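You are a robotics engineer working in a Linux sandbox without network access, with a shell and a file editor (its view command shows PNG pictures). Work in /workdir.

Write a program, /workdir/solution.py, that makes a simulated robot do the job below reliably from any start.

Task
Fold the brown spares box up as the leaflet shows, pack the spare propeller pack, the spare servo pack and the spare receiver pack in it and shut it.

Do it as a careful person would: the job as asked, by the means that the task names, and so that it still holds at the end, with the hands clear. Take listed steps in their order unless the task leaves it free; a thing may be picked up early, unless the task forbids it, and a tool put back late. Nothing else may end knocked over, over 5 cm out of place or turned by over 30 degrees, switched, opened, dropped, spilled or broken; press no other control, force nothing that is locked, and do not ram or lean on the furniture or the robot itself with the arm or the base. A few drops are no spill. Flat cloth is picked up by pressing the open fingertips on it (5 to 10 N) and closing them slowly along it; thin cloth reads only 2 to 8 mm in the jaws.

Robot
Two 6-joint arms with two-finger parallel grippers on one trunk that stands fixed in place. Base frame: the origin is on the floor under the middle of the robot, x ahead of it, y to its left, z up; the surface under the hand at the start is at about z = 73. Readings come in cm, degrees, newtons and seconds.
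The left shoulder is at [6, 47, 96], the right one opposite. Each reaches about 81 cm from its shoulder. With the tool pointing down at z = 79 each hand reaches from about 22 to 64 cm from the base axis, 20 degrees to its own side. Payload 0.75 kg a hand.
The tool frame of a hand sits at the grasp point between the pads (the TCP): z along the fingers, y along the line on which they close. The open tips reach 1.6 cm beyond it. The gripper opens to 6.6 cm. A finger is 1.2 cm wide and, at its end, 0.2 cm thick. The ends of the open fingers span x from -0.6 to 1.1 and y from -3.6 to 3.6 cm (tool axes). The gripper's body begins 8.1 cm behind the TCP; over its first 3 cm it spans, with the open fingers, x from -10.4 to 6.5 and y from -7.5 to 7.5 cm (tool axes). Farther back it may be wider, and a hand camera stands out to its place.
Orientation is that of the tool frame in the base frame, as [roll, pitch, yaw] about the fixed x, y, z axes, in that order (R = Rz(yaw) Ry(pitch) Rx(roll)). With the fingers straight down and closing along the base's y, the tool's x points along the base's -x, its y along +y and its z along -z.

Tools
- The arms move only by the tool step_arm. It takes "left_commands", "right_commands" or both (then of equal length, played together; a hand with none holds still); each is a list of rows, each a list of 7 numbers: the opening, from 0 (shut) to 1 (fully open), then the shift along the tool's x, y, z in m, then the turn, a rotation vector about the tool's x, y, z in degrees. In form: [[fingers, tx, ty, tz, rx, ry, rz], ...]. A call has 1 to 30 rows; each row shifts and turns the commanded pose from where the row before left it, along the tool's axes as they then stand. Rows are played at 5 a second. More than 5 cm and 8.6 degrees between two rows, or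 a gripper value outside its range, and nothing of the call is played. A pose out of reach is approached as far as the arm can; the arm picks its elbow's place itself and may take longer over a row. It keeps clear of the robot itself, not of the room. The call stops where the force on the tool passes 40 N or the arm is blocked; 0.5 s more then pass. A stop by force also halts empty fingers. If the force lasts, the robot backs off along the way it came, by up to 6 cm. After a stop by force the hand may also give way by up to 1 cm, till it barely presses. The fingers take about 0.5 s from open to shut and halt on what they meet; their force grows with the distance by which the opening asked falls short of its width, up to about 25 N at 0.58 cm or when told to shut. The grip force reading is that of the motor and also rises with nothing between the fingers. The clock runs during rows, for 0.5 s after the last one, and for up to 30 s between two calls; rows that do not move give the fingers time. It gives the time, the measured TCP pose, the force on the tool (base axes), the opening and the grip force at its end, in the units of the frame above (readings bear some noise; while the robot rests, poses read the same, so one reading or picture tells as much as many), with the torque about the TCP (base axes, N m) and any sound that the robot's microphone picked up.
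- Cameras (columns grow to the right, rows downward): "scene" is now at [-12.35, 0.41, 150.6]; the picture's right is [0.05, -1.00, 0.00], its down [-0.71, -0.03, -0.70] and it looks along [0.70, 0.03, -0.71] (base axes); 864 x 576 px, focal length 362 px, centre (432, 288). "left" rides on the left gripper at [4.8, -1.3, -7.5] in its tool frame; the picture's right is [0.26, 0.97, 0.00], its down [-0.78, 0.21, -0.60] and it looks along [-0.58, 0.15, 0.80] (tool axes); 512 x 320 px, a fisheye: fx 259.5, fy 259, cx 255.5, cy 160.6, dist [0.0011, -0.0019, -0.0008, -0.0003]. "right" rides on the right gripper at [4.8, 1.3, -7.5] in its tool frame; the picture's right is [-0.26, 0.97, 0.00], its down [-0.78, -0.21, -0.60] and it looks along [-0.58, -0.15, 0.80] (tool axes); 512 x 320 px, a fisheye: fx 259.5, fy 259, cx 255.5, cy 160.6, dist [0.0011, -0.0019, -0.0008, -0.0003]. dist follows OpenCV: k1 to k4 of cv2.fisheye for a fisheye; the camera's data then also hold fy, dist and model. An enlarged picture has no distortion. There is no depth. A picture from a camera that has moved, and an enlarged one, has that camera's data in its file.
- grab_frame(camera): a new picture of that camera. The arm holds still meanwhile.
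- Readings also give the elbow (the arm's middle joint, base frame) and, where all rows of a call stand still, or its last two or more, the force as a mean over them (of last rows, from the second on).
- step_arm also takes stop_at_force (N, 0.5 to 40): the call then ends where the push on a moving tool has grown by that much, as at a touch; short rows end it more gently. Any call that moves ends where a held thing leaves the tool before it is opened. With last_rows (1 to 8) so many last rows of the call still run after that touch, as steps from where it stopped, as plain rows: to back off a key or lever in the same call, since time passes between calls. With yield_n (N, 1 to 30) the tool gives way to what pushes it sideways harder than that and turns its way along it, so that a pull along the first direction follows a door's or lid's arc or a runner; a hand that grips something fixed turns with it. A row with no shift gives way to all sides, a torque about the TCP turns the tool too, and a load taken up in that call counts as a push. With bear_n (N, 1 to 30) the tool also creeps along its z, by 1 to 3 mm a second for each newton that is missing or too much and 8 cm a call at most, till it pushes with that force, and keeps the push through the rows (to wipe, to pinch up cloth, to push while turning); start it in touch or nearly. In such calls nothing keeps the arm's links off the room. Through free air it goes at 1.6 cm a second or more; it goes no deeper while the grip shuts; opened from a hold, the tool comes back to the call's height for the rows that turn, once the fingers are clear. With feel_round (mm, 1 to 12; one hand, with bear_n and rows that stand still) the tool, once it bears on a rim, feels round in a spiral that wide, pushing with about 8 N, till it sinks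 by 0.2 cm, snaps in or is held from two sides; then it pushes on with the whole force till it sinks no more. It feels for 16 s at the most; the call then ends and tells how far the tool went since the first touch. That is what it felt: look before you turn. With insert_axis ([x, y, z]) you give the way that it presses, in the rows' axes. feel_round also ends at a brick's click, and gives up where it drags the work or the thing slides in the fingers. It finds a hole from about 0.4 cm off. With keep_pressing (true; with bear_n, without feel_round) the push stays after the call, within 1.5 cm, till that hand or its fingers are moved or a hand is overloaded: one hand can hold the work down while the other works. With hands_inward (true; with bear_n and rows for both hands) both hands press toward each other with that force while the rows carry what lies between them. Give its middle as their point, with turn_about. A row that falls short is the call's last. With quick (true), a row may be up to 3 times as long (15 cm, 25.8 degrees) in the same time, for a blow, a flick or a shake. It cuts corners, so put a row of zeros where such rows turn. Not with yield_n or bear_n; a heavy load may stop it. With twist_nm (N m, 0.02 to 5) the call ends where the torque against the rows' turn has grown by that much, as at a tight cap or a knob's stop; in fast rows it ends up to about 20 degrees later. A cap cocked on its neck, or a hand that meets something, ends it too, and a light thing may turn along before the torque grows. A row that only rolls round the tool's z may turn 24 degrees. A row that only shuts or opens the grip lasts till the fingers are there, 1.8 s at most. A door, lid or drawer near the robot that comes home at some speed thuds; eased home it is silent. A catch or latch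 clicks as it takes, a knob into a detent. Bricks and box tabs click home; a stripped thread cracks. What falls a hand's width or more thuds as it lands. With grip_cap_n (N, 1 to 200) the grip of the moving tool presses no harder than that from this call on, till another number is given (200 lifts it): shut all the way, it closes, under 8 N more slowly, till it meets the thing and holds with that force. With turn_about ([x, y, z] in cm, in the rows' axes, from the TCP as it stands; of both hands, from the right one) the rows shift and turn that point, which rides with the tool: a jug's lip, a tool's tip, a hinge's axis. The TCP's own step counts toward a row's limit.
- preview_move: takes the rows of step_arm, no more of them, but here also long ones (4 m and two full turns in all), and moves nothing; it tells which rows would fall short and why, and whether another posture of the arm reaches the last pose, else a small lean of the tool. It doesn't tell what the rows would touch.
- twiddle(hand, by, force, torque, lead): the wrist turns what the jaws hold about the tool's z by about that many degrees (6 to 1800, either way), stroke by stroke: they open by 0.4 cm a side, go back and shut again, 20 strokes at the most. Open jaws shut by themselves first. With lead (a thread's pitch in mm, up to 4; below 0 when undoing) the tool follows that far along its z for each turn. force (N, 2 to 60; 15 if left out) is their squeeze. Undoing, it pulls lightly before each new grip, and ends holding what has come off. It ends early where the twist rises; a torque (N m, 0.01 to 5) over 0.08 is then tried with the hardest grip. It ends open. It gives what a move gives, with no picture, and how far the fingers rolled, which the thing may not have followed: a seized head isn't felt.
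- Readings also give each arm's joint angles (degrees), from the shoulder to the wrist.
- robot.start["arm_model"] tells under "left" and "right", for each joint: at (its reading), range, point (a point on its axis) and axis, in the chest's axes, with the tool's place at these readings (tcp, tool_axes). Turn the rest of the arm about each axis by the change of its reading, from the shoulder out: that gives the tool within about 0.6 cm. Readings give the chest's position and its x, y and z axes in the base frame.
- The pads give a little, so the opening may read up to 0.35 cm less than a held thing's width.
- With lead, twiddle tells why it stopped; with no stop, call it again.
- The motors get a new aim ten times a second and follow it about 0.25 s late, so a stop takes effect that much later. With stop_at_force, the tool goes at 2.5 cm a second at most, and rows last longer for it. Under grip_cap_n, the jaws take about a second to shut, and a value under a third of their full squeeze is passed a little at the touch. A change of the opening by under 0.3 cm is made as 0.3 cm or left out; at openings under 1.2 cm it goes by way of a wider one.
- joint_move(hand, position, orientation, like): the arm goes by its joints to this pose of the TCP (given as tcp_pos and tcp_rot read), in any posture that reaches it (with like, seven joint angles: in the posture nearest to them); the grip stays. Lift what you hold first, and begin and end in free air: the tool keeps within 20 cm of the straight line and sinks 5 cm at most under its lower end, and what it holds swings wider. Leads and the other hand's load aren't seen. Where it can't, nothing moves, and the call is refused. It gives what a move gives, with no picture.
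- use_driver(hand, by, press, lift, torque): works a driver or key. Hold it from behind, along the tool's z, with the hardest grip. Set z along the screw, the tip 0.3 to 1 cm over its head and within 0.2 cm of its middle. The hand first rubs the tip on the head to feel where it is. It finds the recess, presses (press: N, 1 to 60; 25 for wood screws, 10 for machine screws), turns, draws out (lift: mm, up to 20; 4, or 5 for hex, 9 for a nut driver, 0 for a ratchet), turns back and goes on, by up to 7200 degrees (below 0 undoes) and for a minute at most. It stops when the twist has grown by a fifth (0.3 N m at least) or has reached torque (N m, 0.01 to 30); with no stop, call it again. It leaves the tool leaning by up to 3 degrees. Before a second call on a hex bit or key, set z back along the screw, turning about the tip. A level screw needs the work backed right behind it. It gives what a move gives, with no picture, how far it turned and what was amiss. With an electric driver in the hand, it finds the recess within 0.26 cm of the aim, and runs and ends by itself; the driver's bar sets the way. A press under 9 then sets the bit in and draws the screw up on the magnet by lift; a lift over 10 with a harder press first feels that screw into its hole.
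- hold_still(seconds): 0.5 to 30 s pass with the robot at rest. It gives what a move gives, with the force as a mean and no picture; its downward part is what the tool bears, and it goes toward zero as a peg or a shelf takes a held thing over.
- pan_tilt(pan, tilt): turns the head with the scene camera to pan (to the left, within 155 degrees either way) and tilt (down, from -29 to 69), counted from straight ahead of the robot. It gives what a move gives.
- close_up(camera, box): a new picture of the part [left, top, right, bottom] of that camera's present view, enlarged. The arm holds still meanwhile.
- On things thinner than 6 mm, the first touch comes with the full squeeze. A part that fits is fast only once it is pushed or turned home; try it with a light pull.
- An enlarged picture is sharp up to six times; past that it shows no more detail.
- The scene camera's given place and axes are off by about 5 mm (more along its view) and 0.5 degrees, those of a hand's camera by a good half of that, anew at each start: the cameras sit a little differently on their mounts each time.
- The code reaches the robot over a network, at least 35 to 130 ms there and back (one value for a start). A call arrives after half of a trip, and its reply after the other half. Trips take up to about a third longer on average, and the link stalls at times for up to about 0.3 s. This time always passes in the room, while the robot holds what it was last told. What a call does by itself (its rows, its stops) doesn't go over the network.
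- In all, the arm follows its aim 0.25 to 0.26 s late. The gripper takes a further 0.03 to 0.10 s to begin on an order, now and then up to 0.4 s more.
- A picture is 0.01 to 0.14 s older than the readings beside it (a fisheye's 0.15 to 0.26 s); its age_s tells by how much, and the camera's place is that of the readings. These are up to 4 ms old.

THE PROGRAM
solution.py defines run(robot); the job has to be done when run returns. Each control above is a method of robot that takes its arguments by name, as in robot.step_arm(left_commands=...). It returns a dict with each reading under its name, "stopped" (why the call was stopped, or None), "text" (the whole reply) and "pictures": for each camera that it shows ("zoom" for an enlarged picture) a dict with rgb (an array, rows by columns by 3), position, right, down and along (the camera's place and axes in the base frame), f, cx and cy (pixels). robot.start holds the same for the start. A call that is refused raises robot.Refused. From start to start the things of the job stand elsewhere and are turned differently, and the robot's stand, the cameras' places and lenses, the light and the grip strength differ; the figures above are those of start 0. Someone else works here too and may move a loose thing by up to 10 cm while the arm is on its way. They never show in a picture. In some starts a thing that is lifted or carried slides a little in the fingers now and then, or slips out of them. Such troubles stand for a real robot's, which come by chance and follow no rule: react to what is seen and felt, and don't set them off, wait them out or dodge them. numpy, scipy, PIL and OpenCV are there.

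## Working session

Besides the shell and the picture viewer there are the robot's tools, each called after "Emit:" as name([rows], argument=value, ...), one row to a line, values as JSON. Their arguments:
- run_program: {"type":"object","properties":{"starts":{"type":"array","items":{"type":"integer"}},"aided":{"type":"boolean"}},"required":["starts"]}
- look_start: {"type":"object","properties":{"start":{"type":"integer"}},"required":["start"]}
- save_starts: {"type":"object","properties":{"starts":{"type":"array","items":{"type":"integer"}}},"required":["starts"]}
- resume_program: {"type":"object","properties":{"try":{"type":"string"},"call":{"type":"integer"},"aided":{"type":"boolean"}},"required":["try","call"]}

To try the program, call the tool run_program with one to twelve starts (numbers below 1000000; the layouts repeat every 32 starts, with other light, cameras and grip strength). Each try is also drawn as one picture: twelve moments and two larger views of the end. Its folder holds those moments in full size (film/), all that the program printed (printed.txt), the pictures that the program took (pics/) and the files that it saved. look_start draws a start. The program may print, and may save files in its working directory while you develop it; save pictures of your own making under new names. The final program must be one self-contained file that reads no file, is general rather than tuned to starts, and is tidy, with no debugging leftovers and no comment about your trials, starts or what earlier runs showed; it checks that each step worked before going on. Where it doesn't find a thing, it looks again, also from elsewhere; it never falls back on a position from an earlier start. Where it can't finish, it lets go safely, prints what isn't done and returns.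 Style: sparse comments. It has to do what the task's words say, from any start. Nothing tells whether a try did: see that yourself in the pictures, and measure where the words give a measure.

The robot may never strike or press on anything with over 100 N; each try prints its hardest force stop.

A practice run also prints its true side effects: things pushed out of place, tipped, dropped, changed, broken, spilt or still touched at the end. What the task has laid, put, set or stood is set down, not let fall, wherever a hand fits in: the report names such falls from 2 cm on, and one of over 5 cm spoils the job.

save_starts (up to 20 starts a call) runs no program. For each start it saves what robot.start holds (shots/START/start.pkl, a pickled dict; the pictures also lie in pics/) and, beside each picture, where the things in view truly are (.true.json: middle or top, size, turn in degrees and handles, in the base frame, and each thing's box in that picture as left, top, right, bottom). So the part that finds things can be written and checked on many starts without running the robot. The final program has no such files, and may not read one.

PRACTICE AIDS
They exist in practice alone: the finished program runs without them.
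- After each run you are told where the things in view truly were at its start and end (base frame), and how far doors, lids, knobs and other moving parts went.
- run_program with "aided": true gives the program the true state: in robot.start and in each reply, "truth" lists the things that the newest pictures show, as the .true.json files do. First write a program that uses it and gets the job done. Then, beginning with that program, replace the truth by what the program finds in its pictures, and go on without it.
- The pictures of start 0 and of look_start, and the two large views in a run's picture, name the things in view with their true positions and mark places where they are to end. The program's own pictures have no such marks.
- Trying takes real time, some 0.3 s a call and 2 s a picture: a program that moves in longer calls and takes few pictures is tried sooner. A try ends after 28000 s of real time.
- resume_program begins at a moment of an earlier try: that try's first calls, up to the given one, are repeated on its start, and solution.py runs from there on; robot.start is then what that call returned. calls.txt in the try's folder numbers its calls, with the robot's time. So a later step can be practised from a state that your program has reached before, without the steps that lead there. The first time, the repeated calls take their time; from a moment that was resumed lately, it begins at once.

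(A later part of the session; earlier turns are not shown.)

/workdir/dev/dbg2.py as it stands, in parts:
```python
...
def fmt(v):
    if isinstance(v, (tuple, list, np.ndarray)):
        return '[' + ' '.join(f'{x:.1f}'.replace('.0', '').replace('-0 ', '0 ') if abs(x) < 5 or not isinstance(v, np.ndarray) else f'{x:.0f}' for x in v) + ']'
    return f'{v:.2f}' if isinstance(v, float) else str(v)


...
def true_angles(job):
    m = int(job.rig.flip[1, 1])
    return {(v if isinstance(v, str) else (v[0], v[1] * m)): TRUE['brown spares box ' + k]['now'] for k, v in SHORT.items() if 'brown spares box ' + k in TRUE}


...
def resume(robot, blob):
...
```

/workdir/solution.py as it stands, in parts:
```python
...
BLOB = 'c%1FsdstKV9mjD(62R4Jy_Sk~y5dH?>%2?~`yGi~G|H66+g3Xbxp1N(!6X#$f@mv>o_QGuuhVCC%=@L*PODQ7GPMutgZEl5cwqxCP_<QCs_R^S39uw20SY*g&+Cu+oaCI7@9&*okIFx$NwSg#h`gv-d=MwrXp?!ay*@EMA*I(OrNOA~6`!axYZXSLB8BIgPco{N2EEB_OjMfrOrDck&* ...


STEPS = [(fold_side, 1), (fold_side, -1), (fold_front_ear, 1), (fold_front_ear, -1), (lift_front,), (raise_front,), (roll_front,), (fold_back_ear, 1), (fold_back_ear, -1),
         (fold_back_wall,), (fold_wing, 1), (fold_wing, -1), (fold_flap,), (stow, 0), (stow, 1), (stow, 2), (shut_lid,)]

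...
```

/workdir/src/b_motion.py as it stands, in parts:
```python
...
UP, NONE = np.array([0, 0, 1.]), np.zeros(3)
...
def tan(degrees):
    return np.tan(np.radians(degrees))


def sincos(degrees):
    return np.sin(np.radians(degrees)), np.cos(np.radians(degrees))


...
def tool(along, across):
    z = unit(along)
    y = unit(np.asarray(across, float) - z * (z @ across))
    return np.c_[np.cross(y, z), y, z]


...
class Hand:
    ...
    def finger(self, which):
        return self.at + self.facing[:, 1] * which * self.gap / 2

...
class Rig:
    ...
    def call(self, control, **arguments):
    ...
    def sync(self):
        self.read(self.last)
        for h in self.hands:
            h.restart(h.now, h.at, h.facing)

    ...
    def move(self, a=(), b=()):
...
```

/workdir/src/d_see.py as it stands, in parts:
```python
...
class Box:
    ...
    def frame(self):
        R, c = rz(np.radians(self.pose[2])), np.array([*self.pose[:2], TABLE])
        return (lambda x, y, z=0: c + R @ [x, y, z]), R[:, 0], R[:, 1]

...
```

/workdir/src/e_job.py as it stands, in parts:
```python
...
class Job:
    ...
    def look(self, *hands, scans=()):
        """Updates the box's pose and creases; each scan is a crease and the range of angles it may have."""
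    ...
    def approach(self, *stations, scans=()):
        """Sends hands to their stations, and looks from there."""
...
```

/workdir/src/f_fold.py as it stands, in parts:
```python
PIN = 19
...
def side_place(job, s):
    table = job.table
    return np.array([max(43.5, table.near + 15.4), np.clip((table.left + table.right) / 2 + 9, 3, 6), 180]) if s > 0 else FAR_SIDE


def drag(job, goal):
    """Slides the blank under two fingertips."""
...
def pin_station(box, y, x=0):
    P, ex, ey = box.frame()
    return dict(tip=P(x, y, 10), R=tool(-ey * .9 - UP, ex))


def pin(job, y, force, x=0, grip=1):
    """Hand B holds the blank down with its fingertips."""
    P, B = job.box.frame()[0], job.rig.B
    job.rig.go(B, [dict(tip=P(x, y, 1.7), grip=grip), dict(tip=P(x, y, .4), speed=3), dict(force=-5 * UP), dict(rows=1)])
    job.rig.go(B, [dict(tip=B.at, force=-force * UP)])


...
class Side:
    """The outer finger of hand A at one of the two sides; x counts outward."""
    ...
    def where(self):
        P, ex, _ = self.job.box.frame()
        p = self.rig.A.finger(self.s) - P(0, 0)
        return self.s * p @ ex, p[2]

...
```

```bash
cd /workdir; cat src/d_see.py; cat dev/r2.py dev/dbg2.py dev/go.sh dev/mk2.sh; cat /tmp/x1.py; ls runs | tail -20
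```

```text
def block(*spans):
    return np.stack(np.meshgrid(*spans), -1).reshape(-1, 3).astype(float)


def arm_parts(h, fingers_only=False):
    """Convex parts of an arm as it stands."""
    levels = [block((x0, x1), (0, y), [z]) for z, x0, x1, y in ((1.6, -.3, .8, .25), (-1.5, -1.4, 1.8, 1.3), (-4.6, -2.6, 3.1, 2.7), (-7.3, -2.6, 3.1, 2.7))]
    parts = [(np.vstack(levels[k:k + 2]) + [0, h.gap / 2, 0]) * [1, s, 1] for k in range(3) for s in (1, -1)]
    if not fingers_only:
        parts += [block((-4.3, 2.3), (-7.5, 7.5), (-7.3, -11)), block((-11, 1.5), (-2.5, 2.5), (-9.5, -14)),
                  block((2, 6.5), (-2.6, 2.6), (-6.4, -10)), block((-3, 3), (-3, 3), (-11, -23))]
    parts = [h.at + (part - TIP) @ h.facing.T for part in parts]
    if not fingers_only:
        forearm = rz(h.now[0]) @ ry(h.now[1] + h.now[2] - np.pi / 2)
        parts.append(h.at - h.facing[:, 2] * (HAND + TIP[2]) + block((-FORE - 3, 0), (-4, 4), (-4, 4)) @ forearm.T)
    return parts


class View:
    def __init__(self, rig, picture, hand=None):
        self.rgb = rgb = picture['rgb'].astype(np.float32)
        self.size, grey = np.array(rgb.shape[1::-1]), rgb.mean(2)
        self.yellow = cv2.GaussianBlur(rgb[..., :2].min(2) - rgb[..., 2], (0, 0), .8)
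        self.card = self.yellow + cv2.GaussianBlur(grey, (0, 0), .8) / 4
        self.light = cv2.GaussianBlur(np.log(grey + 12), (0, 0), .8)
        self.f = np.array([picture['f'], picture.get('fy', picture['f'])])
        self.c, self.dist = np.array([picture['cx'], picture['cy']]), picture.get('dist')
        axes = Rot.from_matrix(np.c_[picture['right'], picture['down'], picture['along']]).as_matrix()
        self.read = rig.flip @ picture['position'], rig.flip @ axes
        self.hand, self.q = hand, hand and hand.now
        self.place(hand.fix if hand else rig.head)
        self.hidden = np.zeros(grey.shape, np.uint8)
        for h in rig.hands:
            for part in arm_parts(h, h is hand):
                if h is hand or ((part - self.p) @ self.R[:, 2]).max() > 0:
                    hull = cv2.convexHull(np.clip(self.project(part), -3000, 3000).astype(np.int32))
                    cv2.polylines(cv2.fillConvexPoly(self.hidden, hull, 1), [hull], True, 1, 12)

    def place(self, fix):
        p, R = self.hand.corrected(self.q, *self.read, fix) if self.hand else self.read
        self.p, self.R = p + R @ fix[:3], R @ Rot.from_rotvec(fix[3:6], degrees=True).as_matrix()

    def project(self, X):
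        v = (X - self.p) @ self.R
        if self.dist is None:
            return v[..., :2] / np.maximum(v[..., 2:], 1e-3) * self.f + self.c
        r = np.linalg.norm(v[..., :2], axis=-1, keepdims=True) + 1e-9
        t = np.arctan2(r, v[..., 2:])
        t = t * (1 + sum(k * np.minimum(t, 1.5) ** (2 * i + 2) for i, k in enumerate(self.dist)))
        return v[..., :2] / r * t * self.f + self.c

    def ground(self, uv, z):
        """Where the ray through a pixel comes down to height z."""
        m = (uv - self.c) / self.f
        r = np.linalg.norm(m) + 1e-9
        ray = self.R @ ([*m, 1] if self.dist is None else [*m / r * np.sin(r), np.cos(r)])
        return self.p + ray * (z - self.p[2]) / ray[2] if ray[2] < -.1 else None

    def sample(self, image, uv):
        flat = uv.reshape(len(uv), -1, 2).astype(np.float32)
        values = cv2.remap(image, flat[..., 0], flat[..., 1], cv2.INTER_LINEAR, borderMode=cv2.BORDER_REPLICATE)
        return values.reshape(uv.shape[:-1] + image.shape[2:])

    def shows(self, uv):
        k = np.clip(uv, 0, self.size - 1).astype(int)
        return ((uv > 3) & (uv < self.size - 4)).all(-1) & (self.hidden[k[..., 1], k[..., 0]] == 0)


class Edges:
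    """Finds the card's rim in a view, within reach (cm) of where the shape puts it.

    Against the table it shows as a step in colour, against other card as the dashed line of the cut flutes."""

    def __init__(self, shape, view, reach, panels=None):
        i = np.arange(len(RIM)) if panels is None else np.flatnonzero(np.isin(RIM_PANEL, panels))
        X = points(shape, RIM_PANEL[i], RIM[i, 0])
        i, X = (part[view.shows(view.project(X))] for part in (i, X))
        T, N, F = np.einsum('nij,nkj->kni', shape[0][RIM_PANEL[i]], RIM[i, 1:])
        ray = (X - view.p) / np.linalg.norm(X - view.p, axis=1)[:, None]
        cut = -(N * ray).sum(1)
        face = np.sign(cut * (F * ray).sum(1))[:, None]
        out = np.cross(T, ray)
        out *= np.sign((out * (N + face * F)).sum(1))[:, None] / np.linalg.norm(out, axis=1)[:, None]
        depth = cast(shape, view.p, np.vstack([X + face * F * CARD / 2 + out * d for d in (.03, .2, .45)])).reshape(3, -1)
        dashed = np.isfinite(depth[1])
        local = RIM[i, 0] + face * ~dashed[:, None] * UP * CARD / 2
        X = points(shape, RIM_PANEL[i], local)
        uv = view.project(X)
        t = (view.project(X + .1 * T) - uv) * 10
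        n = t[:, ::-1] * [1, -1] / np.linalg.norm(t, axis=1)[:, None]
        scale = ((view.project(X + .1 * out) - uv) * n).sum(1) * 10
        n, scale = n * np.sign(scale)[:, None], np.abs(scale)
        keep = (depth[:2] > .25).all(0) & np.where(dashed, cut * CARD * scale > 2, np.isinf(depth[2]))
        i, local, uv, t, n, scale, dashed = (part[keep] for part in (i, local, uv, t, n, scale, dashed))
        step = n * np.maximum(reach * scale / 8, .5)[:, None]
        offset, found = self.search(view, uv, step, t, dashed) if len(i) else (np.zeros(0), np.zeros(0, bool))
        goal = uv + step * offset[:, None]
        self.view, self.expected, self.seen = view, RIM_PANEL[i], found & view.shows(goal)
        self.panel, self.local, self.goal, self.normal = (part[self.seen] for part in (RIM_PANEL[i], local, goal, n / scale[:, None]))
        self.uv, self.dashed, self.index = uv, dashed, i

    @staticmethod
    def search(view, uv, step, t, dashed):
        k = np.arange(-11, 12)
        patch = uv[:, None, None] + step[:, None, None] * k[:, None, None] + t[:, None, None] * np.linspace(-.4, .4, 9)[:, None]
        card, rough = view.sample(view.card, patch).max(2), view.sample(view.light, patch).std(2)
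        drop = (card[:, :-4] + card[:, 1:-3] - card[:, 3:-1] - card[:, 4:]) / 2
        ridge = (rough[:, 1:-3] + rough[:, 2:-2] + rough[:, 3:-1]) / 3 - rough.min(1)[:, None]
        strength, k = np.where(dashed[:, None], ridge / .12, drop / 11), k[2:-2]
        best = (strength * (1 - .4 * (k / 9) ** 2))[:, 1:-1].argmax(1) + 1
        a, b, c = (strength[np.arange(len(uv)), best + j] for j in (-1, 0, 1))
        return k[best] + np.clip((a - c) / (2 * np.minimum(a - 2 * b + c, -1e-3)), -1, 1), (b > 1) & (b > .95 * np.maximum(a, c))

    def errors(self, shape):
        return ((self.view.project(points(shape, self.panel, self.local)) - self.goal) * self.normal).sum(1)


def solve(residual, x, spread, rounds=4):
    """Gauss-Newton with a robust loss, and a prior of that spread around zero."""
    for _ in range(rounds):
        r = residual(x)
        J = np.array([residual(x + d) - r for d in np.diag(spread * 1e-3)]).T * 1e3
        w = 1 / (1 + r * r)
        x = x - np.linalg.solve(J.T @ (J * w[:, None]) + np.eye(len(x)), J.T @ (w * r) + x / spread) * spread
    return x


CELL = .5
GRID = np.stack([*np.meshgrid(np.arange(10, 85, CELL), np.arange(-65, 65, CELL), indexing='ij')], -1)


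def from_above(view, image):
    uv = view.project(np.dstack([GRID, np.full(GRID.shape[:2], TABLE)]))
    return view.sample(image, uv), view.shows(uv)


def fill(canvas, xy, origin):
    return cv2.fillPoly(canvas, [np.round((xy[:, :2] - origin)[:, ::-1] / CELL * 8).astype(np.int32)], 1, shift=3)


class Box:
    def __init__(self):
        self.pose, self.angles = np.array([42., 0, 180]), dict.fromkeys(NAMES[1:], 0.)

    def frame(self):
        R, c = rz(np.radians(self.pose[2])), np.array([*self.pose[:2], TABLE])
        return (lambda x, y, z=0: c + R @ [x, y, z]), R[:, 0], R[:, 1]

    def shape(self):
        return shape_of(self.pose, self.angles)

    def sweep(self, view):
        """Tries the silhouette all over the table."""
        yellow, shown = from_above(view, view.yellow)
        votes = np.where(shown, np.where(yellow > 22, 1, -1), 0).astype(np.float32)
        best, centre = -np.inf, self.pose[:2]
        for yaw in range(0, 360, 3):
            stamp = np.zeros((181, 181), np.float32)
            for X in corners(shape_of([*centre, yaw], self.angles)):
                fill(stamp, view.p + (X - view.p) * (view.p[2] - TABLE) / (view.p[2] - X[:, 2:]), centre - 90 * CELL)
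            _, score, _, (col, row) = cv2.minMaxLoc(cv2.filter2D(votes, -1, stamp, borderType=cv2.BORDER_CONSTANT))
            if score > best:
                best, self.pose = score, np.array([*GRID[row, col], yaw])

    def scan(self, views, name, low, high):
        """Tries a crease at all angles from low to high."""
        moved = [k for k, n in enumerate(NAMES) if name in (n, PANELS[n][0])]
        angles = np.arange(low, high + .1, 1.5 if name in ('back', 'lid') else 3)

        def score(angle):
            shape = shape_of(self.pose, {**self.angles, name: angle})
            found = [Edges(shape, view, .3, moved) for view in views]
            return sum(np.exp(-(e.errors(shape) / .25) ** 2).sum() - .3 * len(e.seen) for e in found) - abs(angle - self.angles[name]) / 30
        self.angles[name] = max(angles, key=score)

    def fit(self, views, reaches=(.6, .4, .25), creases=True):
        """Fits the pose and the bent creases, and tells what share of the rim lies where it should."""
        free = [name for name, angle in self.angles.items() if angle and creases]
        pose, angles = self.pose, np.array([self.angles[name] for name in free])
        x, spread = np.zeros(3 + len(free)), np.array([1, 1, 3] + [3.] * len(free))

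        def shape(x):
            return shape_of(pose + x[:3], {**self.angles, **dict(zip(free, angles + x[3:]))})

        def residual(x):
            trial = shape(x)
            return np.concatenate([e.errors(trial) for e in found]) / (reach / 3)
        for reach in reaches:
            found = [Edges(shape(x), view, reach) for view in views]
            x = solve(residual, x, spread, 3)
        self.pose = pose + x[:3]
        self.angles.update(zip(free, angles + x[3:]))
        self.found = found
        return (np.abs(residual(x)) < 2).sum() / max(40, sum(len(e.seen) for e in found))


def register(shape, view):
    """The rim in a hand's picture whose camera may be several degrees off, or None."""
    x = view.hand.fix[:6]

    def residual(x):
        view.place(np.r_[x, view.hand.fix[6:]])
        return edges.errors(shape) / (reach / 4)
    for reach in (3, 2.5, 1.5, .8, .4, .25, .25):
        view.place(np.r_[x, view.hand.fix[6:]])
        edges = Edges(shape, view, reach)
        x = solve(residual, x, np.array([1.5, 1.5, 1.5, 4, 4, 4]), 3)
    good = (np.abs(residual(x)) < 2).sum()
    return edges if good > max(50, .65 * len(edges.seen)) else None


def adjust(rig, box, found):
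    """Fits the joint offsets, the cameras' mounts and the blank's pose to the rim as all the pictures show it."""
    pose, (A, B) = box.pose, rig.hands

    def residual(x):
        shape, fixes = shape_of(pose + x[:3], {}), {None: x[3:9], A: x[9:24], B: x[24:]}
        for e in found:
            e.view.place(fixes[e.view.hand])
        return np.concatenate([e.errors(shape) for e in found]) / width
    x = np.r_[0, 0, 0, rig.head, A.fix, B.fix]
    spread = np.r_[1, 1, 2, .6, .6, 1.5, [.6] * 3, ([.25] * 6 + [1.5] * 3 + [4] * 3 + [.25] * 3) * 2]
    for width in (.6, .2):
        x = solve(residual, x, spread)
    box.pose, rig.head, A.fix, B.fix = pose + x[:3], x[3:9], x[9:24], x[24:]
    return np.median(np.abs(residual(x))) * width


class Pack:
    def __init__(self, name, size, channel):
        self.name, self.size, self.channel, self.pose = name, np.array(size), channel, None

    def axes(self, pose=None):
        x, y, yaw = self.pose if pose is None else pose
        return np.array([x, y, TABLE]), rz(np.radians(yaw))

    def corners(self, pose=None):
        c, R = self.axes(pose)
        return c + (block((-.5, .5), (-.5, .5), (0, 1)) * self.size) @ R.T

    def find(self, view, floor=0):
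        """Fits the pack to each patch of its colour, and takes the best if it matches."""
        rgb = cv2.GaussianBlur(view.rgb, (0, 0), .6)
        r, g, b = rgb.transpose(2, 0, 1)
        excess = (.7 * r - np.maximum(g, b), .85 * g - np.maximum(r, b), .75 * b - np.maximum(r, .75 * g))[self.channel]
        mask = (excess > 12) & (view.hidden == 0)
        _, labels, stats, middles = cv2.connectedComponentsWithStats(cv2.dilate(mask.astype(np.uint8), np.ones((5, 5))))
        turns = np.arange(24) * np.pi / 12
        ways, best = np.array([np.cos(turns), np.sin(turns)]), (.25, None)
        for k in np.argsort(-stats[1:, 4])[:8] + 1:
            centre = view.ground(middles[k], TABLE + floor + 1.5)
            if centre is None or not (15 < centre[0] < 80 and abs(centre[1]) < 62):
                continue
            scale = view.f[0] / np.linalg.norm(centre - view.p)
            pixels = np.argwhere(mask & (labels == k))[:, ::-1]
            if not .3 < len(pixels) / scale ** 2 / self.size[:2].prod() < 2:
                continue
            support = (pixels @ ways).max(0)

            def misfit(x, yaw):
                gaps = ((view.project(self.corners(x + [*centre[:2], yaw]) + floor * UP) @ ways).max(0) - support) / scale
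                return gaps - np.clip(gaps.mean(), -.25, .15)
            for yaw in sorted(range(0, 180, 15), key=lambda yaw: np.abs(misfit(NONE, yaw)).sum())[:3]:
                x = solve(lambda x: misfit(x, yaw) / .3, NONE, np.array([3, 3, 30.]), 6)
                best = min(best, (np.abs(misfit(x, yaw)).mean(), x + [*centre[:2], yaw]), key=lambda fit: fit[0])
        self.misfit = best[0]
        if best[1] is not None:
            self.pose = best[1]
        return best[1] is not None


class Table:
    """Where the top ends and where the leaflet stands."""

    def __init__(self, view, spots):
        rgb, shown = from_above(view, view.rgb)
        card = from_above(view, view.yellow)[0] > 22
        light, plain = np.log(rgb + 12), shown & (cv2.dilate(card.astype(np.uint8), np.ones((7, 7))) == 0)
        x, y = GRID[:, 0, 0], GRID[0, :, 1]

        def first_step(light, plain, places, known):
            steps = np.ma.array(light[3:] - light[:-3], mask=~(plain[3:] & plain[:-3])[..., None].repeat(3, 2))
            edge = np.linalg.norm(np.ma.median(steps, 1).filled(0), axis=1)
            beyond = (places[1:-2] > known) & (places[1:-2] < known + 25) & (edge > .04)
            return places[1:-2][beyond & (edge > .4 * edge[beyond].max())].min() if beyond.any() else known + 2
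        rows = (x > 30) & (x < 60)
        self.left, self.right = (s * first_step(light[rows].swapaxes(0, 1), plain[rows].T, s * y, (s * spots[:, 1]).max() + 1) for s in (1, -1))
        across = (y < self.left) & (y > self.right)
        self.near = -first_step(light[:, across], plain[:, across], -x, 1 - spots[:, 0].min())
        self.top = (x > self.near)[:, None] & across
        grey = rgb.mean(2)
        white = (grey > .6 * np.median(grey[card]) + .4 * np.median(grey[rows][:, across])) & ~card & shown & self.top & (x > 52)[:, None]
        _, labels, stats, _ = cv2.connectedComponentsWithStats(cv2.morphologyEx(white.astype(np.uint8), cv2.MORPH_OPEN, np.ones((3, 3))))
        self.leaflet = np.isin(labels, 1 + np.flatnonzero(stats[1:, 4] > 120))


STEPS = [(fold_side, 1), (fold_side, -1), (fold_front_ear, 1), (fold_front_ear, -1), (lift_front,), (raise_front,), (roll_front,), (fold_back_ear, 1), (fold_back_ear, -1),
         (fold_back_wall,), (fold_wing, 1), (fold_wing, -1), (fold_flap,), (stow, 0), (stow, 1), (stow, 2), (shut_lid,)]


def prepare(robot):
    job = Job(robot)
    job.survey()
    ok = job.calibrate()
    print('cal', ok, fmt(job.rig.A.fix[6:12]), fmt(job.rig.B.fix[6:12]))
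    for pack in job.packs:
        find_pack(job, pack)
    job.map_table()
    print('table', job.table.near, job.table.left, job.table.right, GRID[job.table.leaflet][:, 0].min(initial=99), [fmt(p.pose) for p in job.packs])
    for pack in job.packs:
        if in_the_way(job, pack):
            park(job, pack)
    keep(job, 'parked')
    return job


def steps_from(job, first, last=99):
    for k, (step, *args) in list(enumerate(STEPS))[first:last + 1]:
        try:
            step(job, *([job.packs[args[0]]] if step is stow else args))
        except Stuck as e:
            print('STUCK', step.__name__, e)
            job.zoom(np.vstack(corners(job.box.shape())))
            return
        keep(job, f'{k} {step.__name__}')


import pickle
SHORT = {'right side': ('side', 1), 'left side': ('side', -1), 'right front ear': ('front ear', 1), 'left front ear': ('front ear', -1), 'front wall': 'front', 'wall top': 'top',
         'inner wall': 'inner', 'right back ear': ('back ear', 1), 'left back ear': ('back ear', -1), 'back wall': 'back', 'lid': 'lid', 'right lid wing': ('wing', 1),
         'left lid wing': ('wing', -1), 'lid flap': 'flap'}
ABBR = dict(zip(SHORT.values(), 'rs ls rfe lfe fw top iw rbe lbe bw lid rw lw flap'.split()))
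TRUE, SEEN, SAID, DRY, CALLS, VIEWS = {}, {}, {}, False, [0], []
np.set_printoptions(suppress=True, precision=1, linewidth=200)
_call, _look, _view = Rig.call, Job.look, View.__init__


def fmt(v):
    if isinstance(v, (tuple, list, np.ndarray)):
        return '[' + ' '.join(f'{x:.1f}'.replace('.0', '').replace('-0 ', '0 ') if abs(x) < 5 or not isinstance(v, np.ndarray) else f'{x:.0f}' for x in v) + ']'
    return f'{v:.2f}' if isinstance(v, float) else str(v)


def call(self, control, **k):
    CALLS[0] += 1
    reply = _call(self, control, **k)
    TRUE.update({x['name']: x for x in reply.get('truth', [])})
    odd = [l for l in reply['text'].splitlines() if l.startswith(('heard', 'stopped')) or 'out of reach' in l]
    if odd or reply['stopped']:
        print(f'  >>{CALLS[0]}', (reply['stopped'] or '')[:110], *[l[:110] for l in odd if not l.startswith('stopped')])
    return reply


def true_angles(job):
    m = int(job.rig.flip[1, 1])
    return {(v if isinstance(v, str) else (v[0], v[1] * m)): TRUE['brown spares box ' + k]['now'] for k, v in SHORT.items() if 'brown spares box ' + k in TRUE}


def true_pose(job):
    b = TRUE['brown spares box']
    p = np.array([*b['centre'][:2], b['yaw']])
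    return p if job.rig.flip[1, 1] > 0 else p * [1, -1, -1] + [0, 0, 180]


def note(job, label, *values, peek=None):
    s = ''
    if peek and TRUE and PEEK:
        job.rig.call('grab_frame', camera=peek.name)
        now = true_angles(job)
        s = ' '.join(f'{ABBR[k]}={a:.0f}' for k, a in now.items() if abs(a - SEEN.get(k, 0)) > 2.5)
        SEEN.update(now)
    print(f' {CALLS[0]} {label}', *map(fmt, values), s)


def view(self, rig, picture, hand=None):
    _view(self, rig, picture, hand)
    self.saved = dict(picture=picture, hand=hand and hand.side, reply={k: v for k, v in rig.last.items() if k not in ('pictures', 'truth')}, call=CALLS[0])


def look(self, *hands, scans=()):
    box = self.box
    before = dict(pose=box.pose.copy(), angles=dict(box.angles))
    try:
        _look(self, *hands, scans=scans)
    finally:
        if not DRY:
            q = sum((np.abs(e.errors(box.shape())) < .17).sum() for e in box.found) / max(40, sum(len(e.seen) for e in box.found))
            true = true_angles(self) if TRUE else box.angles
            d = (box.pose - true_pose(self) + 180) % 360 - 180 if TRUE else NONE
            s = ' '.join(f'{ABBR[k]}={a:.0f}' + (f'({box.angles[k] - a:+.0f})' if abs(box.angles[k] - a) > 1.5 else '') for k, a in true.items()
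                         if abs(a - SAID.get(k, (0, 0))[0]) > 2.5 or abs(box.angles[k] - a - SAID.get(k, (0, 0))[1]) > 3 or k in [x[0] for x in scans])
            SAID.update({k: (a, box.angles[k] - a) for k, a in true.items() if ' ' + ABBR[k] + '=' in ' ' + s})
            SEEN.update(true)
            if s or np.abs(d - SAID.get('d', 9)).max() > .45 or apart(box.pose, SAID.get('pose', NONE)) > 1 or q < .7:
                print(f' {CALLS[0]} look {box.pose[0]:.1f},{box.pose[1]:.1f},{box.pose[2]:.0f} e{fmt(d)} q{q:.2f}', s)
                SAID.update(d=d, pose=box.pose)
            with open('looks.pkl', 'ab') as f:
                pickle.dump(dict(call=CALLS[0], before=before, scans=scans, views=[e.view.saved for e in box.found], true=true, pose=box.pose, angles=dict(box.angles),
                                 true_pose=box.pose - d, fix=(self.rig.head, self.rig.A.fix, self.rig.B.fix), flip=self.rig.flip), f)


def keep(job, name):
    """State for a resumed run."""
    state = dict(fix=(job.rig.head, job.rig.A.fix, job.rig.B.fix), flip=job.rig.flip, pose=job.box.pose, angles=job.box.angles, table=job.table and vars(job.table),
                 packs=[p.pose for p in job.packs], scene={k: v for k, v in job.scene.items() if k != 'rgb'}, hands=[{k: getattr(h, k) for k in ('q', 'cmd', 'tip', 'R', 'lead', 'force', 'grip')} for h in job.rig.hands],
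                 calls=CALLS[0], extra={k: v for k, v in vars(job).items() if k not in ('rig', 'box', 'table', 'packs', 'scene')})
    pickle.dump(state, open(f'state_{CALLS[0]}.pkl', 'wb'))
    print(f'== {name} @{CALLS[0]}')


def resume(robot, blob):
    import base64, zlib
    state = pickle.loads(zlib.decompress(base64.b85decode(blob)))
    job = Job(robot)
    job.rig = rig = Rig(robot, robot.start, state['flip'][1, 1] < 0)
    rig.head, rig.A.fix, rig.B.fix = state['fix']
    rig.sync()
    for h, saved in zip(rig.hands, state['hands']):
        vars(h).update(saved)
    job.box.pose, job.box.angles, job.scene, CALLS[0] = state['pose'], state['angles'], state['scene'], state['calls']
    job.scene['rgb'] = np.zeros((576, 864, 3), np.uint8)
    job.table = Table.__new__(Table)
    vars(job.table).update(state['table'])
    vars(job).update(state['extra'])
    for p, pose in zip(job.packs, state['packs']):
        p.pose = pose
    return job


PEEK = True
Rig.call, Job.look, View.__init__ = call, look, view
#!/bin/bash
# go.sh 'python statement using robot' [state.pkl]
cd /workdir; (cat dev/r2.py; echo; echo "def run(robot):"; echo "    $1") > /tmp/rr.py; dev/mk2.sh /tmp/rr.py $2
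#!/bin/bash
# mk2.sh RUNFILE [state.pkl]: dev build with debugging hooks
cd /workdir; cat src/[a-y]_*.py dev/dbg2.py > solution.py
if [ -n "$2" ]; then python3 - "$2" >> solution.py <<'P'
import sys, pickle, zlib, base64
s = pickle.load(open(sys.argv[1], 'rb')); s['scene'] = {k: v for k, v in s['scene'].items() if k != 'rgb'}
print('\nBLOB =', repr(base64.b85encode(zlib.compress(pickle.dumps(s))).decode()))
P
fi
cat $1 >> solution.py; python3 -m py_compile solution.py
def trial(job, side, H, down, lx, ly, bias, aim=10, slow=2, y=-4.5):
    rig, s = job.rig, side.s
    A, B = rig.hands
    def at(x, z, **more):
        P, ex, ey = job.box.frame()
        return dict(tip=P(s * x, y, z), R=tool(-s * ex * tan(lx) + ey * tan(ly) - UP, ex - s * ey * tan(bias)), finger=s, **more)
    side.at = at
    push = side.push
    rig.move([at(14.4, 1.5, grip=1), at(14.4, .1, speed=3), dict(force=-down * UP), dict(rows=2)])
    floor = side.where()[1]
    rig.move([at(13.2, floor, force=-(down + 1) * UP, speed=3), dict(force=push(H, -down), rows=5), dict(rows=2)], [dict(rows=3), dict(force=push(-.55 * H, -PIN), rows=5)])
    e0 = side.where(); f0 = A.felt; d0 = (A.at - A.tip) * 10
    sn, cs = sincos(aim)
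    rig.move([at(e0[0] - 4.75 * (1 - cs), floor + 4.75 * sn, force=push(H, 5), speed=3, rows=slow), dict(rows=1)])
    e1 = side.where()
    rig.call('grab_frame', camera=A.name)
    print(H, down, lx, ly, bias, slow, f'| floor {floor:.2f} edge {e0[0]:.2f} {e0[1]:.2f}', fmt(f0), fmt(d0), f'-> {e1[0]:.2f} {e1[1]:.2f}', fmt(A.felt), fmt(B.felt), round(true_angles(job)['side', s], 1))
    rig.move([dict(force=NONE), at(14.6, 2.6, speed=5), at(14.6, 5)], [dict(force=-PIN * UP, rows=2)])
    job.look()

def run(robot):
    job = resume(robot, BLOB)
    s = -1
    rig, box, side = job.rig, job.box, Side(job, s)
    drag(job, side_place(job, s))
    job.approach((rig.A, side.at(14.4, 10)), (rig.B, pin_station(box, -.5, s)))
    pin(job, -.5, PIN, s)
    for args in ((17, 12, 12, 20, 13), (12, 12, 12, 20, 13), (8, 12, 12, 20, 13), (12, 6, 12, 20, 13), (12, 12, 3, 20, 13), (12, 12, 12, 20, 25), (12, 12, 12, 20, 0), (12, 12, 12, 12, 13)):
        try:
            trial(job, side, *args)
        except Stuck as e:
            print(args, e); rig.sync(); rig.move([dict(tip=rig.A.tip + 4 * UP)], [dict(force=-PIN * UP)])
050_start1
051_start1
052_start1
053_start1
054_start1
055_start1
056_start1
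057_start1
057_start2
058_start1
059_start1
060_start1
061_start1
062_start1
062_start15
062_start17
063_start15
063_start17
064_start15
065_start15
```

```bash
cd /workdir; cat runs/065_start15/printed.txt | tail -22; echo; cat runs/064_start15/printed.txt | tail -12; echo; cat runs/063_start17/printed.txt | tail -12; cat dev/dry2.py; ls runs/063_start15 runs/063_start17 runs/062_start1
```

```text
 149 look 44.5,6.1,176 e[0.2 -0.3 -0.6] q0.86 rs=88 rfe=-19 rbe=-19
 153 look 38.5,3.0,178 e[0.1 -0.2 -0.4] q0.75 
 162 look 37.2,2.4,179 e[0.1 -0.2 0] q0.75 
17 12 12 20 13 2 | floor 0.08 edge 13.44 0.07 [20 0.2 7] [2.4 3.4 -0.3] -> 12.98 0.67 [11 6 -5] [-11 0.5 17] 7.4
12 12 12 20 13 2 | floor 0.10 edge 13.32 0.05 [20 -3.2 7] [1.1 3.9 -0.6] -> 12.93 1.20 [10 -2.2 -3.4] [-5 0.8 18] 0.0
 181 look 36.9,2.3,180 e[0.1 -0.3 -0.6] q0.72 
8 12 12 20 13 2 | floor 0.07 edge 13.35 0.08 [14 -2.7 7] [1.4 3.2 -0.1] -> 10.86 1.56 [6 -6 -2.2] [-6 -1 18] 0.3
12 6 12 20 13 2 | floor 0.09 edge 13.32 0.05 [13 2 2.7] [1.1 3.6 -0.5] -> 13.25 0.99 [13 2.9 -6] [-7 -2.1 19] 12.0
12 12 3 20 13 2 | floor 0.06 edge 13.35 0.06 [18 -2.8 6] [1.3 2.8 -0.3] -> 13.07 0.85 [12 2.2 -5] [-8 -2.9 18] 9.6
12 12 12 20 25 2 | floor 0.06 edge 13.43 0.06 [18 -1.9 7] [2 4.6 -0.3] -> 13.26 0.97 [10 4.5 -6] [-6 0.4 17] 11.2
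12 12 12 20 0 2 | floor 0.10 edge 13.17 0.07 [16 -1.6 6] [-0.4 3.7 -0.3] -> 8.95 0.94 [5 -4.6 -3.5] [-5 1.6 16] 0.0
 211 look 36.5,2.3,182 e[0.1 -0.2 -0.7] q0.72 
12 12 12 12 13 2 | floor 0.01 edge 13.36 -0.00 [12 2.6 6] [1.3 3.9 -0.3] -> 9.01 1.28 [0.1 -0.6 -2.1] [-8 -1.1 18] 0.0

 149 look 44.5,6.1,176 e[0.2 -0.3 -0.5] q0.87 rs=88 rfe=-19 rbe=-19
 153 look 38.6,3.0,178 e[0.2 -0.3 -0.2] q0.75 
 162 look 37.2,2.4,179 e[0.1 -0.2 -0.8] q0.75 
 172 edge 0.09 [13.2 0.1] [15 3.7 2.5] [-13 -0 19] [-0.4 4 -0.1] [4.7 -1.4 0.4] 
 174   8 10.39 7.24 [6 -7 -1.8] [-7 1.7 15] [-60 -42 3.5] [20 -11 0.5] 
 175 lift 0.09 [10.4 7.2] 8 [6 -7 -1.8] [-7 1.7 15] 
 179 look 37.6,1.8,180 e[0.1 -0.3 -0.7] q0.79 ls=0
STUCK fold_side the side stays flat

 7 look 36.0,-2.3,187 e[1.1 -0.6 -0.9] q0.81 
 66 look 34.5,-1.8,188 e[-0.4 -0.1 -0.1] q0.82 
cal True [0.6 0.1 0 -0.8 1.8 1.4] [0.2 -0.1 0.4 -1.2 0.3 -0.7]
table 23.0 31.5 -57.5 62.0 ['[27 23 62]', '[50 27 11]', '[55 -49 -13]']
 76 grip servo 4.30 [0.1 0.5 3.9] 
 78 set 4.29 [-2.1 1.6 12] [-0.2 0.1 0.1] 
== parked @81
 90 look 42.7,2.4,182 e[-0.2 -0 -0.2] q0.94 
 99 look 43.5,3.1,181 e[-0.3 -0 0.5] q0.95 
  >>110 stopped in row 3 (right hand): the force on the tool passed its limit at 40 N (the readings are from after the
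STUCK fold_side stopped in row 3 (right hand): the force on the tool passed its limit at 40 N (the readings are from after the stop); the commanded pose is now the measured one
"""python3 dev/dry2.py 'cx,cy,yaw' 'statement' [-v]: dry run; prints the tightest clearances and joint ranges per step"""
exec(open('/workdir/dev/lib2.py').read().replace('[a-d]', '[a-y]'))
from scipy.spatial import cKDTree
_b = {}; exec(open('/workdir/dev/kin.py').read() + open('/workdir/dev/motion.py').read() + open('/workdir/dev/body.py').read(), _b)
verbose = '-v' in sys.argv
start = pickle.load(open('/workdir/shots/1/start.pkl', 'rb'))
class Fake:
    Refused = ZeroDivisionError
    def __getattr__(self, n):
        return lambda **k: dict(start, stopped=None, text='')
fake = Fake(); fake.start = start
job = Job(fake); rig, box = job.rig, job.box; A, B = rig.hands
box.pose = np.array(list(map(float, sys.argv[1].split(','))))
job.table = Table.__new__(Table); job.table.near, job.table.left, job.table.right = 22.5, 52, -36.5; job.table.leaflet = (GRID[..., 0] > 61) & (abs(GRID[..., 1] - 5) < 20)
def echo(self, reply):
    for h in self.hands:
        h.at, h.gap, h.facing, h.now, h.felt = h.tip, max(.9, h.grip * 6.6), h.R, h.q, NONE
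Rig.read = echo; Job.look = lambda *a, **k: None; Job.view_from = lambda *a: None
register = lambda *a: None; adjust = lambda *a: 0; box.found = []
note = lambda *a, **k: None
trace, worst = {}, {}
_cmd = Hand.command
def cmd(self, q, force):
    trace.setdefault(self, []).append(q)
    return _cmd(self, q, force)
Hand.command = cmd
def cloud(h, q):
    p, R = h.chain.fk(q); body, fingers = _b['hand_points'](h.grip * 6.6, h.side)
    Bm = rz(q[0]) @ ry(q[1] + q[2] - np.pi / 2)
    return np.vstack([p + body @ R.T, p - R[:, 2] * HAND + _b['_block'](-30, 0, -2.8, 2.8, -2.8, 2.8, 1.5) @ Bm.T]), p + fingers @ R.T
def report(kind):
    T = {h: trace.get(h, [h.q]) for h in rig.hands}; n = max(map(len, T.values()))
    card = cKDTree(points(box.shape(), RIM_PANEL, RIM[:, 0])); m = dict(hands=99, plat=99, low=99, card=99, leaf=99, part=99, q4=99, lim=99)
    for k in sorted(set(list(range(0, n, 3)) + [n - 1])):
        S = [cloud(h, T[h][min(k, len(T[h]) - 1)]) for h in T]
        m['hands'] = min(m['hands'], cKDTree(np.vstack(S[0])).query(np.vstack(S[1])[::3], distance_upper_bound=12)[0].min())
        for (P, F), h in zip(S, T):
            if h in trace:
                m['plat'] = min(m['plat'], np.hypot(np.maximum(P[:, 0] - 14.3, 0), np.maximum(P[:, 2] - 91.2, 0)).min()); m['low'] = min(m['low'], P[:, 2].min() - 73)
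                m['card'] = min(m['card'], card.query((np.vstack([P, F]) if kind == 'j' else P)[::2], distance_upper_bound=12)[0].min())
                D = np.c_[job.table.near + 24.5 - P[:, 0], P[:, 1] - job.table.right + 1, 89.5 - P[:, 2], P[:, 2] - 115]; d = np.linalg.norm(np.maximum(D, 0), axis=1) + np.minimum(D.max(1), 0)
                if d.min() < m['part']: m['part'] = d.min(); where = (k, n, P[d.argmin()].round(), h.tip.round())
                X = np.vstack([P, F]); m['leaf'] = min(m['leaf'], 61 - (X[:, 0] - (X[:, 2] - 73) * .2)[(X[:, 2] < 105) & (abs(X[:, 1]) < 35)].max(initial=0))
    for h in trace:
        Q = np.array(trace[h]); m['lim'] = min(m['lim'], np.degrees(min((Q - LIMITS[:, 0]).min(), (LIMITS[:, 1] - Q).min())))
        if kind == 'm': m['q4'] = min(m['q4'], np.degrees(abs(Q[:, 4]).min()))
    if verbose: print(' ', kind, ''.join('AB'[h is B] for h in trace), ' '.join(f'{k} {v:.1f}' for k, v in m.items() if v < (15 if k in ('q4', 'lim') else 5)))
    if verbose and m['part'] < 4: print('      ', where)
    for k, v in m.items(): worst[kind + ':' + k] = min(worst.get(kind + ':' + k, 99), v)
    trace.clear()
_move, _jump = Rig.move, Rig.jump
def move(self, *a, **k):
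    trace.clear(); _move(self, *a, **k); report('m')
def jump(self, h, *a, **k):
    q = h.q; _jump(self, h, *a, **k); trace.clear(); trace[h] = list(np.linspace(q, h.q, 31)); report('j')
Rig.move, Rig.jump = move, jump
for st in sys.argv[2].split(';'):
    try:
        exec(st.strip())
    except Stuck as e:
        print('STUCK', e)
    if worst: print(st.strip(), '|', ' '.join(f'{k} {v:.1f}' for k, v in worst.items() if v < (15 if k[2:] in ('q4', 'lim') else 4)))
    worst.clear()
runs/062_start1:
calls.txt
film
film.png
looks.pkl
pics
printed.txt
solution.py
state_156.pkl
state_210.pkl
state_83.pkl

runs/063_start15:
calls.txt
film
film.png
looks.pkl
pics
printed.txt
solution.py
state_144.pkl
state_82.pkl

runs/063_start17:
calls.txt
film
film.png
looks.pkl
pics
printed.txt
solution.py
state_81.pkl
```

```bash
cd /workdir; cat > /tmp/x1.py <<'E'
def trial(job, side, H, down, lx, ly, bias, dwell=1, slow=6, lat=0, aim=10, y=-4.5):
    rig, s = job.rig, side.s
    A, B = rig.hands
    P, ex, ey = job.box.frame()
    def at(x, z, **more):
        return dict(tip=P(s * x, y, z), R=tool(-s * ex * tan(lx) + ey * tan(ly) - UP, ex - s * ey * tan(bias)), finger=s, **more)
    side.at = at
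    push = lambda a, b: side.push(a, b) + lat * ey
    rig.move([at(14.4, 1.5, grip=1), at(14.4, .1, speed=3), dict(force=-down * UP), dict(rows=2)])
    floor = side.where()[1]
    rig.move([at(13.2, floor, force=side.push(3, -down), speed=3), dict(force=push(H, -down), rows=4), dict(rows=1)], [dict(rows=3), dict(force=side.push(-.55 * H, -PIN), rows=4)])
    y0 = (A.finger(s) - P(0, 0)) @ ey
    if dwell:
        y = y0
        rig.move([at(side.where()[0], floor, force=push(H, -1), rows=3), dict(rows=2)])
    e0 = side.where(); f0 = A.felt; y1 = (A.finger(s) - P(0, 0)) @ ey
    sn, cs = sincos(aim)
    rig.move([at(e0[0] - 4.75 * (1 - cs), floor + 4.75 * sn, force=push(H, 4), speed=3, rows=slow), dict(rows=1)])
    e1 = side.where(); y2 = (A.finger(s) - P(0, 0)) @ ey
    rig.call('grab_frame', camera=A.name)
    print(H, down, lx, ly, bias, dwell, slow, lat, f'| floor {floor:.2f} edge {e0[0]:.2f} {e0[1]:.2f}', fmt(f0), f'y {y0:.2f} {y1:.2f} {y2:.2f} -> {e1[0]:.2f} {e1[1]:.2f}', fmt(A.felt), fmt(B.felt), round(true_angles(job)['side', s], 1))
    rig.move([dict(force=NONE), at(14.6, 2.6, speed=5), at(14.6, 4)], [dict(force=-PIN * UP, rows=2)])

def run(robot):
    job = resume(robot, BLOB)
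    s = -1
    rig, box, side = job.rig, job.box, Side(job, s)
    drag(job, side_place(job, s))
    job.approach((rig.A, side.at(14.4, 10)), (rig.B, pin_station(box, -.5, s)))
    pin(job, -.5, PIN, s)
    for k, args in enumerate(((9, 6, 6, 20, 25), (9, 6, 12, 20, 13), (9, 6, 6, 20, 25, 0, 2), (9, 6, 0, 20, 13), (9, 6, 6, 10, 25), (9, 6, 6, 20, 35), (6, 6, 6, 20, 25), (9, 6, 6, 0, 0),
                 (9, 6, -6, 20, 13), (9, 6, 6, 20, 25, 1, 6, 3), (9, 6, 6, 20, 25, 1, 6, -3), (6, 6, 0, 20, 25), (6, 6, 12, 20, 25), (6, 6, 20, 20, 25))):
        try:
            trial(job, side, *args)
            if k % 3 == 2: job.look()
        except Stuck as e:
            print(args, e); rig.sync(); rig.move([dict(tip=rig.A.tip + 4 * UP)], [dict(force=-PIN * UP)])
E
cat dev/r2.py /tmp/x1.py > /tmp/rr.py; dev/mk2.sh /tmp/rr.py runs/063_start15/state_144.pkl
```

```text
(no output)
```

Emit:
resume_program(try="063_start15", call=144, aided=true)

```text
start 15: the program ran to its end; ended at 386 s after 112 calls; force stops 0; side effects: spares box is still touched; picture: runs/066_start15/film.png
truly, at the start (base frame, cm): brown spares box middle [41.1, 14.0, 73.1], turned -172.0 degrees; spare propeller pack middle [50.9, -26.5, 73.9], turned -162.0 degrees; brown spares box inside top [41.2, 13.8, 73.3], turned -172.0 degrees; spare servo pack middle [56.9, 33.7, 74.0], turned 95.0 degrees; spare receiver pack middle [44.8, 43.8, 74.0], turned 141.0 degrees; brown spares box right back ear middle [31.8, 1.1, 73.1], turned to 0.0 degrees (shut 90.0, open 0.0); brown spares box right lid wing middle [34.3, -10.0, 73.1], turned to 0.0 degrees (shut 90.0, open 0.0); brown spares box right side middle [30.2, 12.4, 73.1], turned to 0.0 degrees (shut 90.0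, open 0.0); brown spares box back wall middle [42.7, 2.5, 73.1], turned to -0.0 degrees (shut 90.0, open 0.0); brown spares box lid middle [44.2, -8.4, 73.1], turned to 0.0 degrees (shut 90.0, open 0.0); brown spares box inner wall middle [38.8, 30.7, 73.1], turned to 0.0 degrees (shut 90.0, open 0.0); brown spares box wall top middle [39.2, 28.0, 73.1], turned to -0.0 degrees (shut 90.0, open 0.0); brown spares box right front ear middle [28.6, 24.1, 73.1], turned to -0.0 degrees (shut 90.0, open 0.0); brown spares box front wall middle [39.6, 25.4, 73.1], turned to -0.0 degrees (shut 90.0, open 0.0); brown spares box lid flap middle [45.7, -18.8, 73.1], turned to 0.0 degrees (shut 90.0, open 0.0); brown spares box left back ear middle [53.6, 4.1, 73.1], turned to 0.0 degrees (shut 90.0, open 0.0)
truly, at the end (base frame, cm): brown spares box middle [36.7, 2.8, 73.1], turned -177.0 degrees; spare propeller pack middle [57.9, -29.1, 73.9], turned -135.0 degrees; brown spares box inside top [36.7, 2.6, 73.3], turned -177.0 degrees; spare servo pack middle [56.9, 33.7, 74.0], turned 95.0 degrees; spare receiver pack middle [44.8, 43.8, 74.0], turned 141.0 degrees; brown spares box left side middle [47.7, 3.3, 73.1], turned to 0.0 degrees (shut 90.0, open 0.0); brown spares box left front ear middle [47.1, 15.0, 73.2], turned to 0.0 degrees (shut 90.0, open 0.0); brown spares box right side middle [27.9, 2.4, 75.5], turned to 87.3 degrees (shut 90.0, open 0.0); brown spares box back wall middle [37.2, -8.7, 73.1], turned to 0.1 degrees (shut 90.0, open 0.0); brown spares box front wall middle [36.1, 14.3, 73.2], turned to 0.2 degrees (shut 90.0, open 0.0); brown spares box left back ear middle [48.2, -8.1, 73.2], turned to 0.4 degrees (shut 90.0, open 0.0); brown spares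 box wall top middle [36.0, 17.0, 73.2], turned to -0.0 degrees (shut 90.0, open 0.0); brown spares box right back ear middle [27.6, -9.0, 75.4], turned to -19.0 degrees (shut 90.0, open 0.0); brown spares box right front ear middle [26.4, 13.9, 75.5], turned to -18.9 degrees (shut 90.0, open 0.0); brown spares box inner wall middle [35.9, 19.6, 73.2], turned to -0.0 degrees (shut 90.0, open 0.0); brown spares box lid middle [37.7, -19.7, 73.2], turned to -0.1 degrees (shut 90.0, open 0.0)
truly, parts that move: brown spares box right back ear turns from 90 (shut) to 0 (open) degrees: 0 at the start, -19.2 to 0 on the way, -19 at the end; brown spares box right lid wing turns from 90 (shut) to 0 (open) degrees: 0 at the start, 0 to 0.3 on the way, 0.3 at the end; brown spares box right side turns from 90 (shut) to 0 (open) degrees: 0 at the start, 0 to 87.8 on the way, 87.3 at the end; brown spares box back wall turns from 90 (shut) to 0 (open) degrees: -0 at the start, -0 to 0.1 on the way, 0.1 at the end; brown spares box lid turns from 90 (shut) to 0 (open) degrees: 0 at the start, -0.1 to 0 on the way, -0.1 at the end; brown spares box inner wall turns from 90 (shut) to 0 (open) degrees: 0 at the start, 0 to 0 on the way, -0 at the end; brown spares box wall top turns from 90 (shut) to 0 (open) degrees: -0 at the start, -0 to -0 on the way, -0 at the end; brown spares box right front ear turns from 90 (shut) to 0 (open) degrees: -0 at the start, -19.2 to -0 on the way, -18.9 at the end
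 149 look 44.5,6.1,176 e[0.2 -0.3 -0.6] q0.87 rs=88 rfe=-19 rbe=-19
 153 look 38.7,2.9,178 e[0.2 -0.3 -0.5] q0.75 
 162 look 37.3,2.4,179 e[0.1 -0.2 -0.1] q0.75 
9 6 6 20 25 1 6 0 | floor 0.07 edge 13.45 0.06 [2 6 2.3] y -4.64 -4.64 -4.65 -> 13.37 1.00 [11 -1.3 -6] [-7 -0.9 17] 11.7
9 6 12 20 13 1 6 0 | floor 0.09 edge 13.27 0.13 [17 -5 -2.2] y -4.88 -4.88 -4.93 -> 13.14 0.97 [13 -2.3 -5] [-7 -0.4 18] 11.3
9 6 6 20 25 0 2 0 | floor 0.06 edge 13.31 0.07 [18 -6 0.9] y -4.54 -4.54 -2.38 -> 10.70 1.18 [6 -5 -1.8] [-4.5 2.1 17] 0.0
 187 look 37.1,2.5,180 e[0.1 -0.3 -0.7] q0.72 
9 6 0 20 13 1 6 0 | floor 0.08 edge 13.25 0.17 [6 2.8 -0.6] y -4.56 -4.61 -4.61 -> 13.19 0.90 [15 -2.9 -7] [-7 -1.5 19] 10.5
9 6 6 10 25 1 6 0 | floor -0.03 edge 13.33 0.03 [8 1.5 -1.3] y -4.58 -4.59 -4.60 -> 13.23 0.85 [17 -6 -6] [-9 -3.8 20] 11.1
9 6 6 20 35 1 6 0 | floor 0.05 edge 13.33 0.06 [13 -3.3 -3] y -4.75 -4.74 -4.74 -> 13.28 0.96 [15 -4.4 -6] [-6 0.3 18] 10.9
 206 look 37.0,2.5,181 e[0.2 -0.3 -0] q0.73 
6 6 6 20 25 1 6 0 | floor 0.08 edge 13.42 0.26 [2.6 3 -0.8] y -4.71 -4.72 -4.74 -> 13.31 0.98 [9 -1.8 -6] [-6 -0.9 17] 11.0
9 6 6 0 0 1 6 0 | floor -0.10 edge 13.20 0.11 [8 3 -1.4] y -4.52 -4.54 -4.61 -> 13.05 0.72 [18 -7 -5] [-7 -0.8 18] 10.2
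9 6 -6 20 13 1 6 0 | floor 0.45 edge 10.43 0.36 [7 -1 1.4] y -4.01 -2.74 -2.09 -> 7.80 1.16 [4.9 -5 -3.3] [-9 -3.7 18] 0.0
9 6 6 20 25 1 6 3 | floor 0.07 edge 13.43 0.19 [10 3.2 -1.2] y -4.69 -4.66 -1.31 -> 9.71 1.20 [7 -6 -2.4] [-7 0.7 17] 0.0
9 6 6 20 25 1 6 -3 | floor 0.05 edge 13.27 0.31 [4.1 1.9 0.4] y -4.61 -4.73 -4.75 -> 13.20 0.95 [14 -5 -6] [-4.1 1.9 17] 10.9
6 6 0 20 25 1 6 0 | floor 0.08 edge 13.26 0.26 [4.4 3.4 -1.1] y -4.48 -4.49 -2.60 -> 11.25 1.15 [6 -6 -3.4] [-5 -0.7 17] 0.0
 244 look 36.8,2.5,182 e[0.2 -0.3 -0.7] q0.70 
6 6 12 20 25 1 6 0 | floor 0.05 edge 13.42 0.42 [2.2 3.3 -0.9] y -4.74 -4.75 -3.10 -> 11.34 1.17 [8 -7 -3.2] [-4.2 0.5 16] 0.0
6 6 20 20 25 1 6 0 | floor 0.06 edge 13.46 0.19 [-2.4 6 1.8] y -4.66 -4.64 -3.09 -> 11.52 1.35 [7 -6 -2.2] [-6 -1.1 17] 0.0
```

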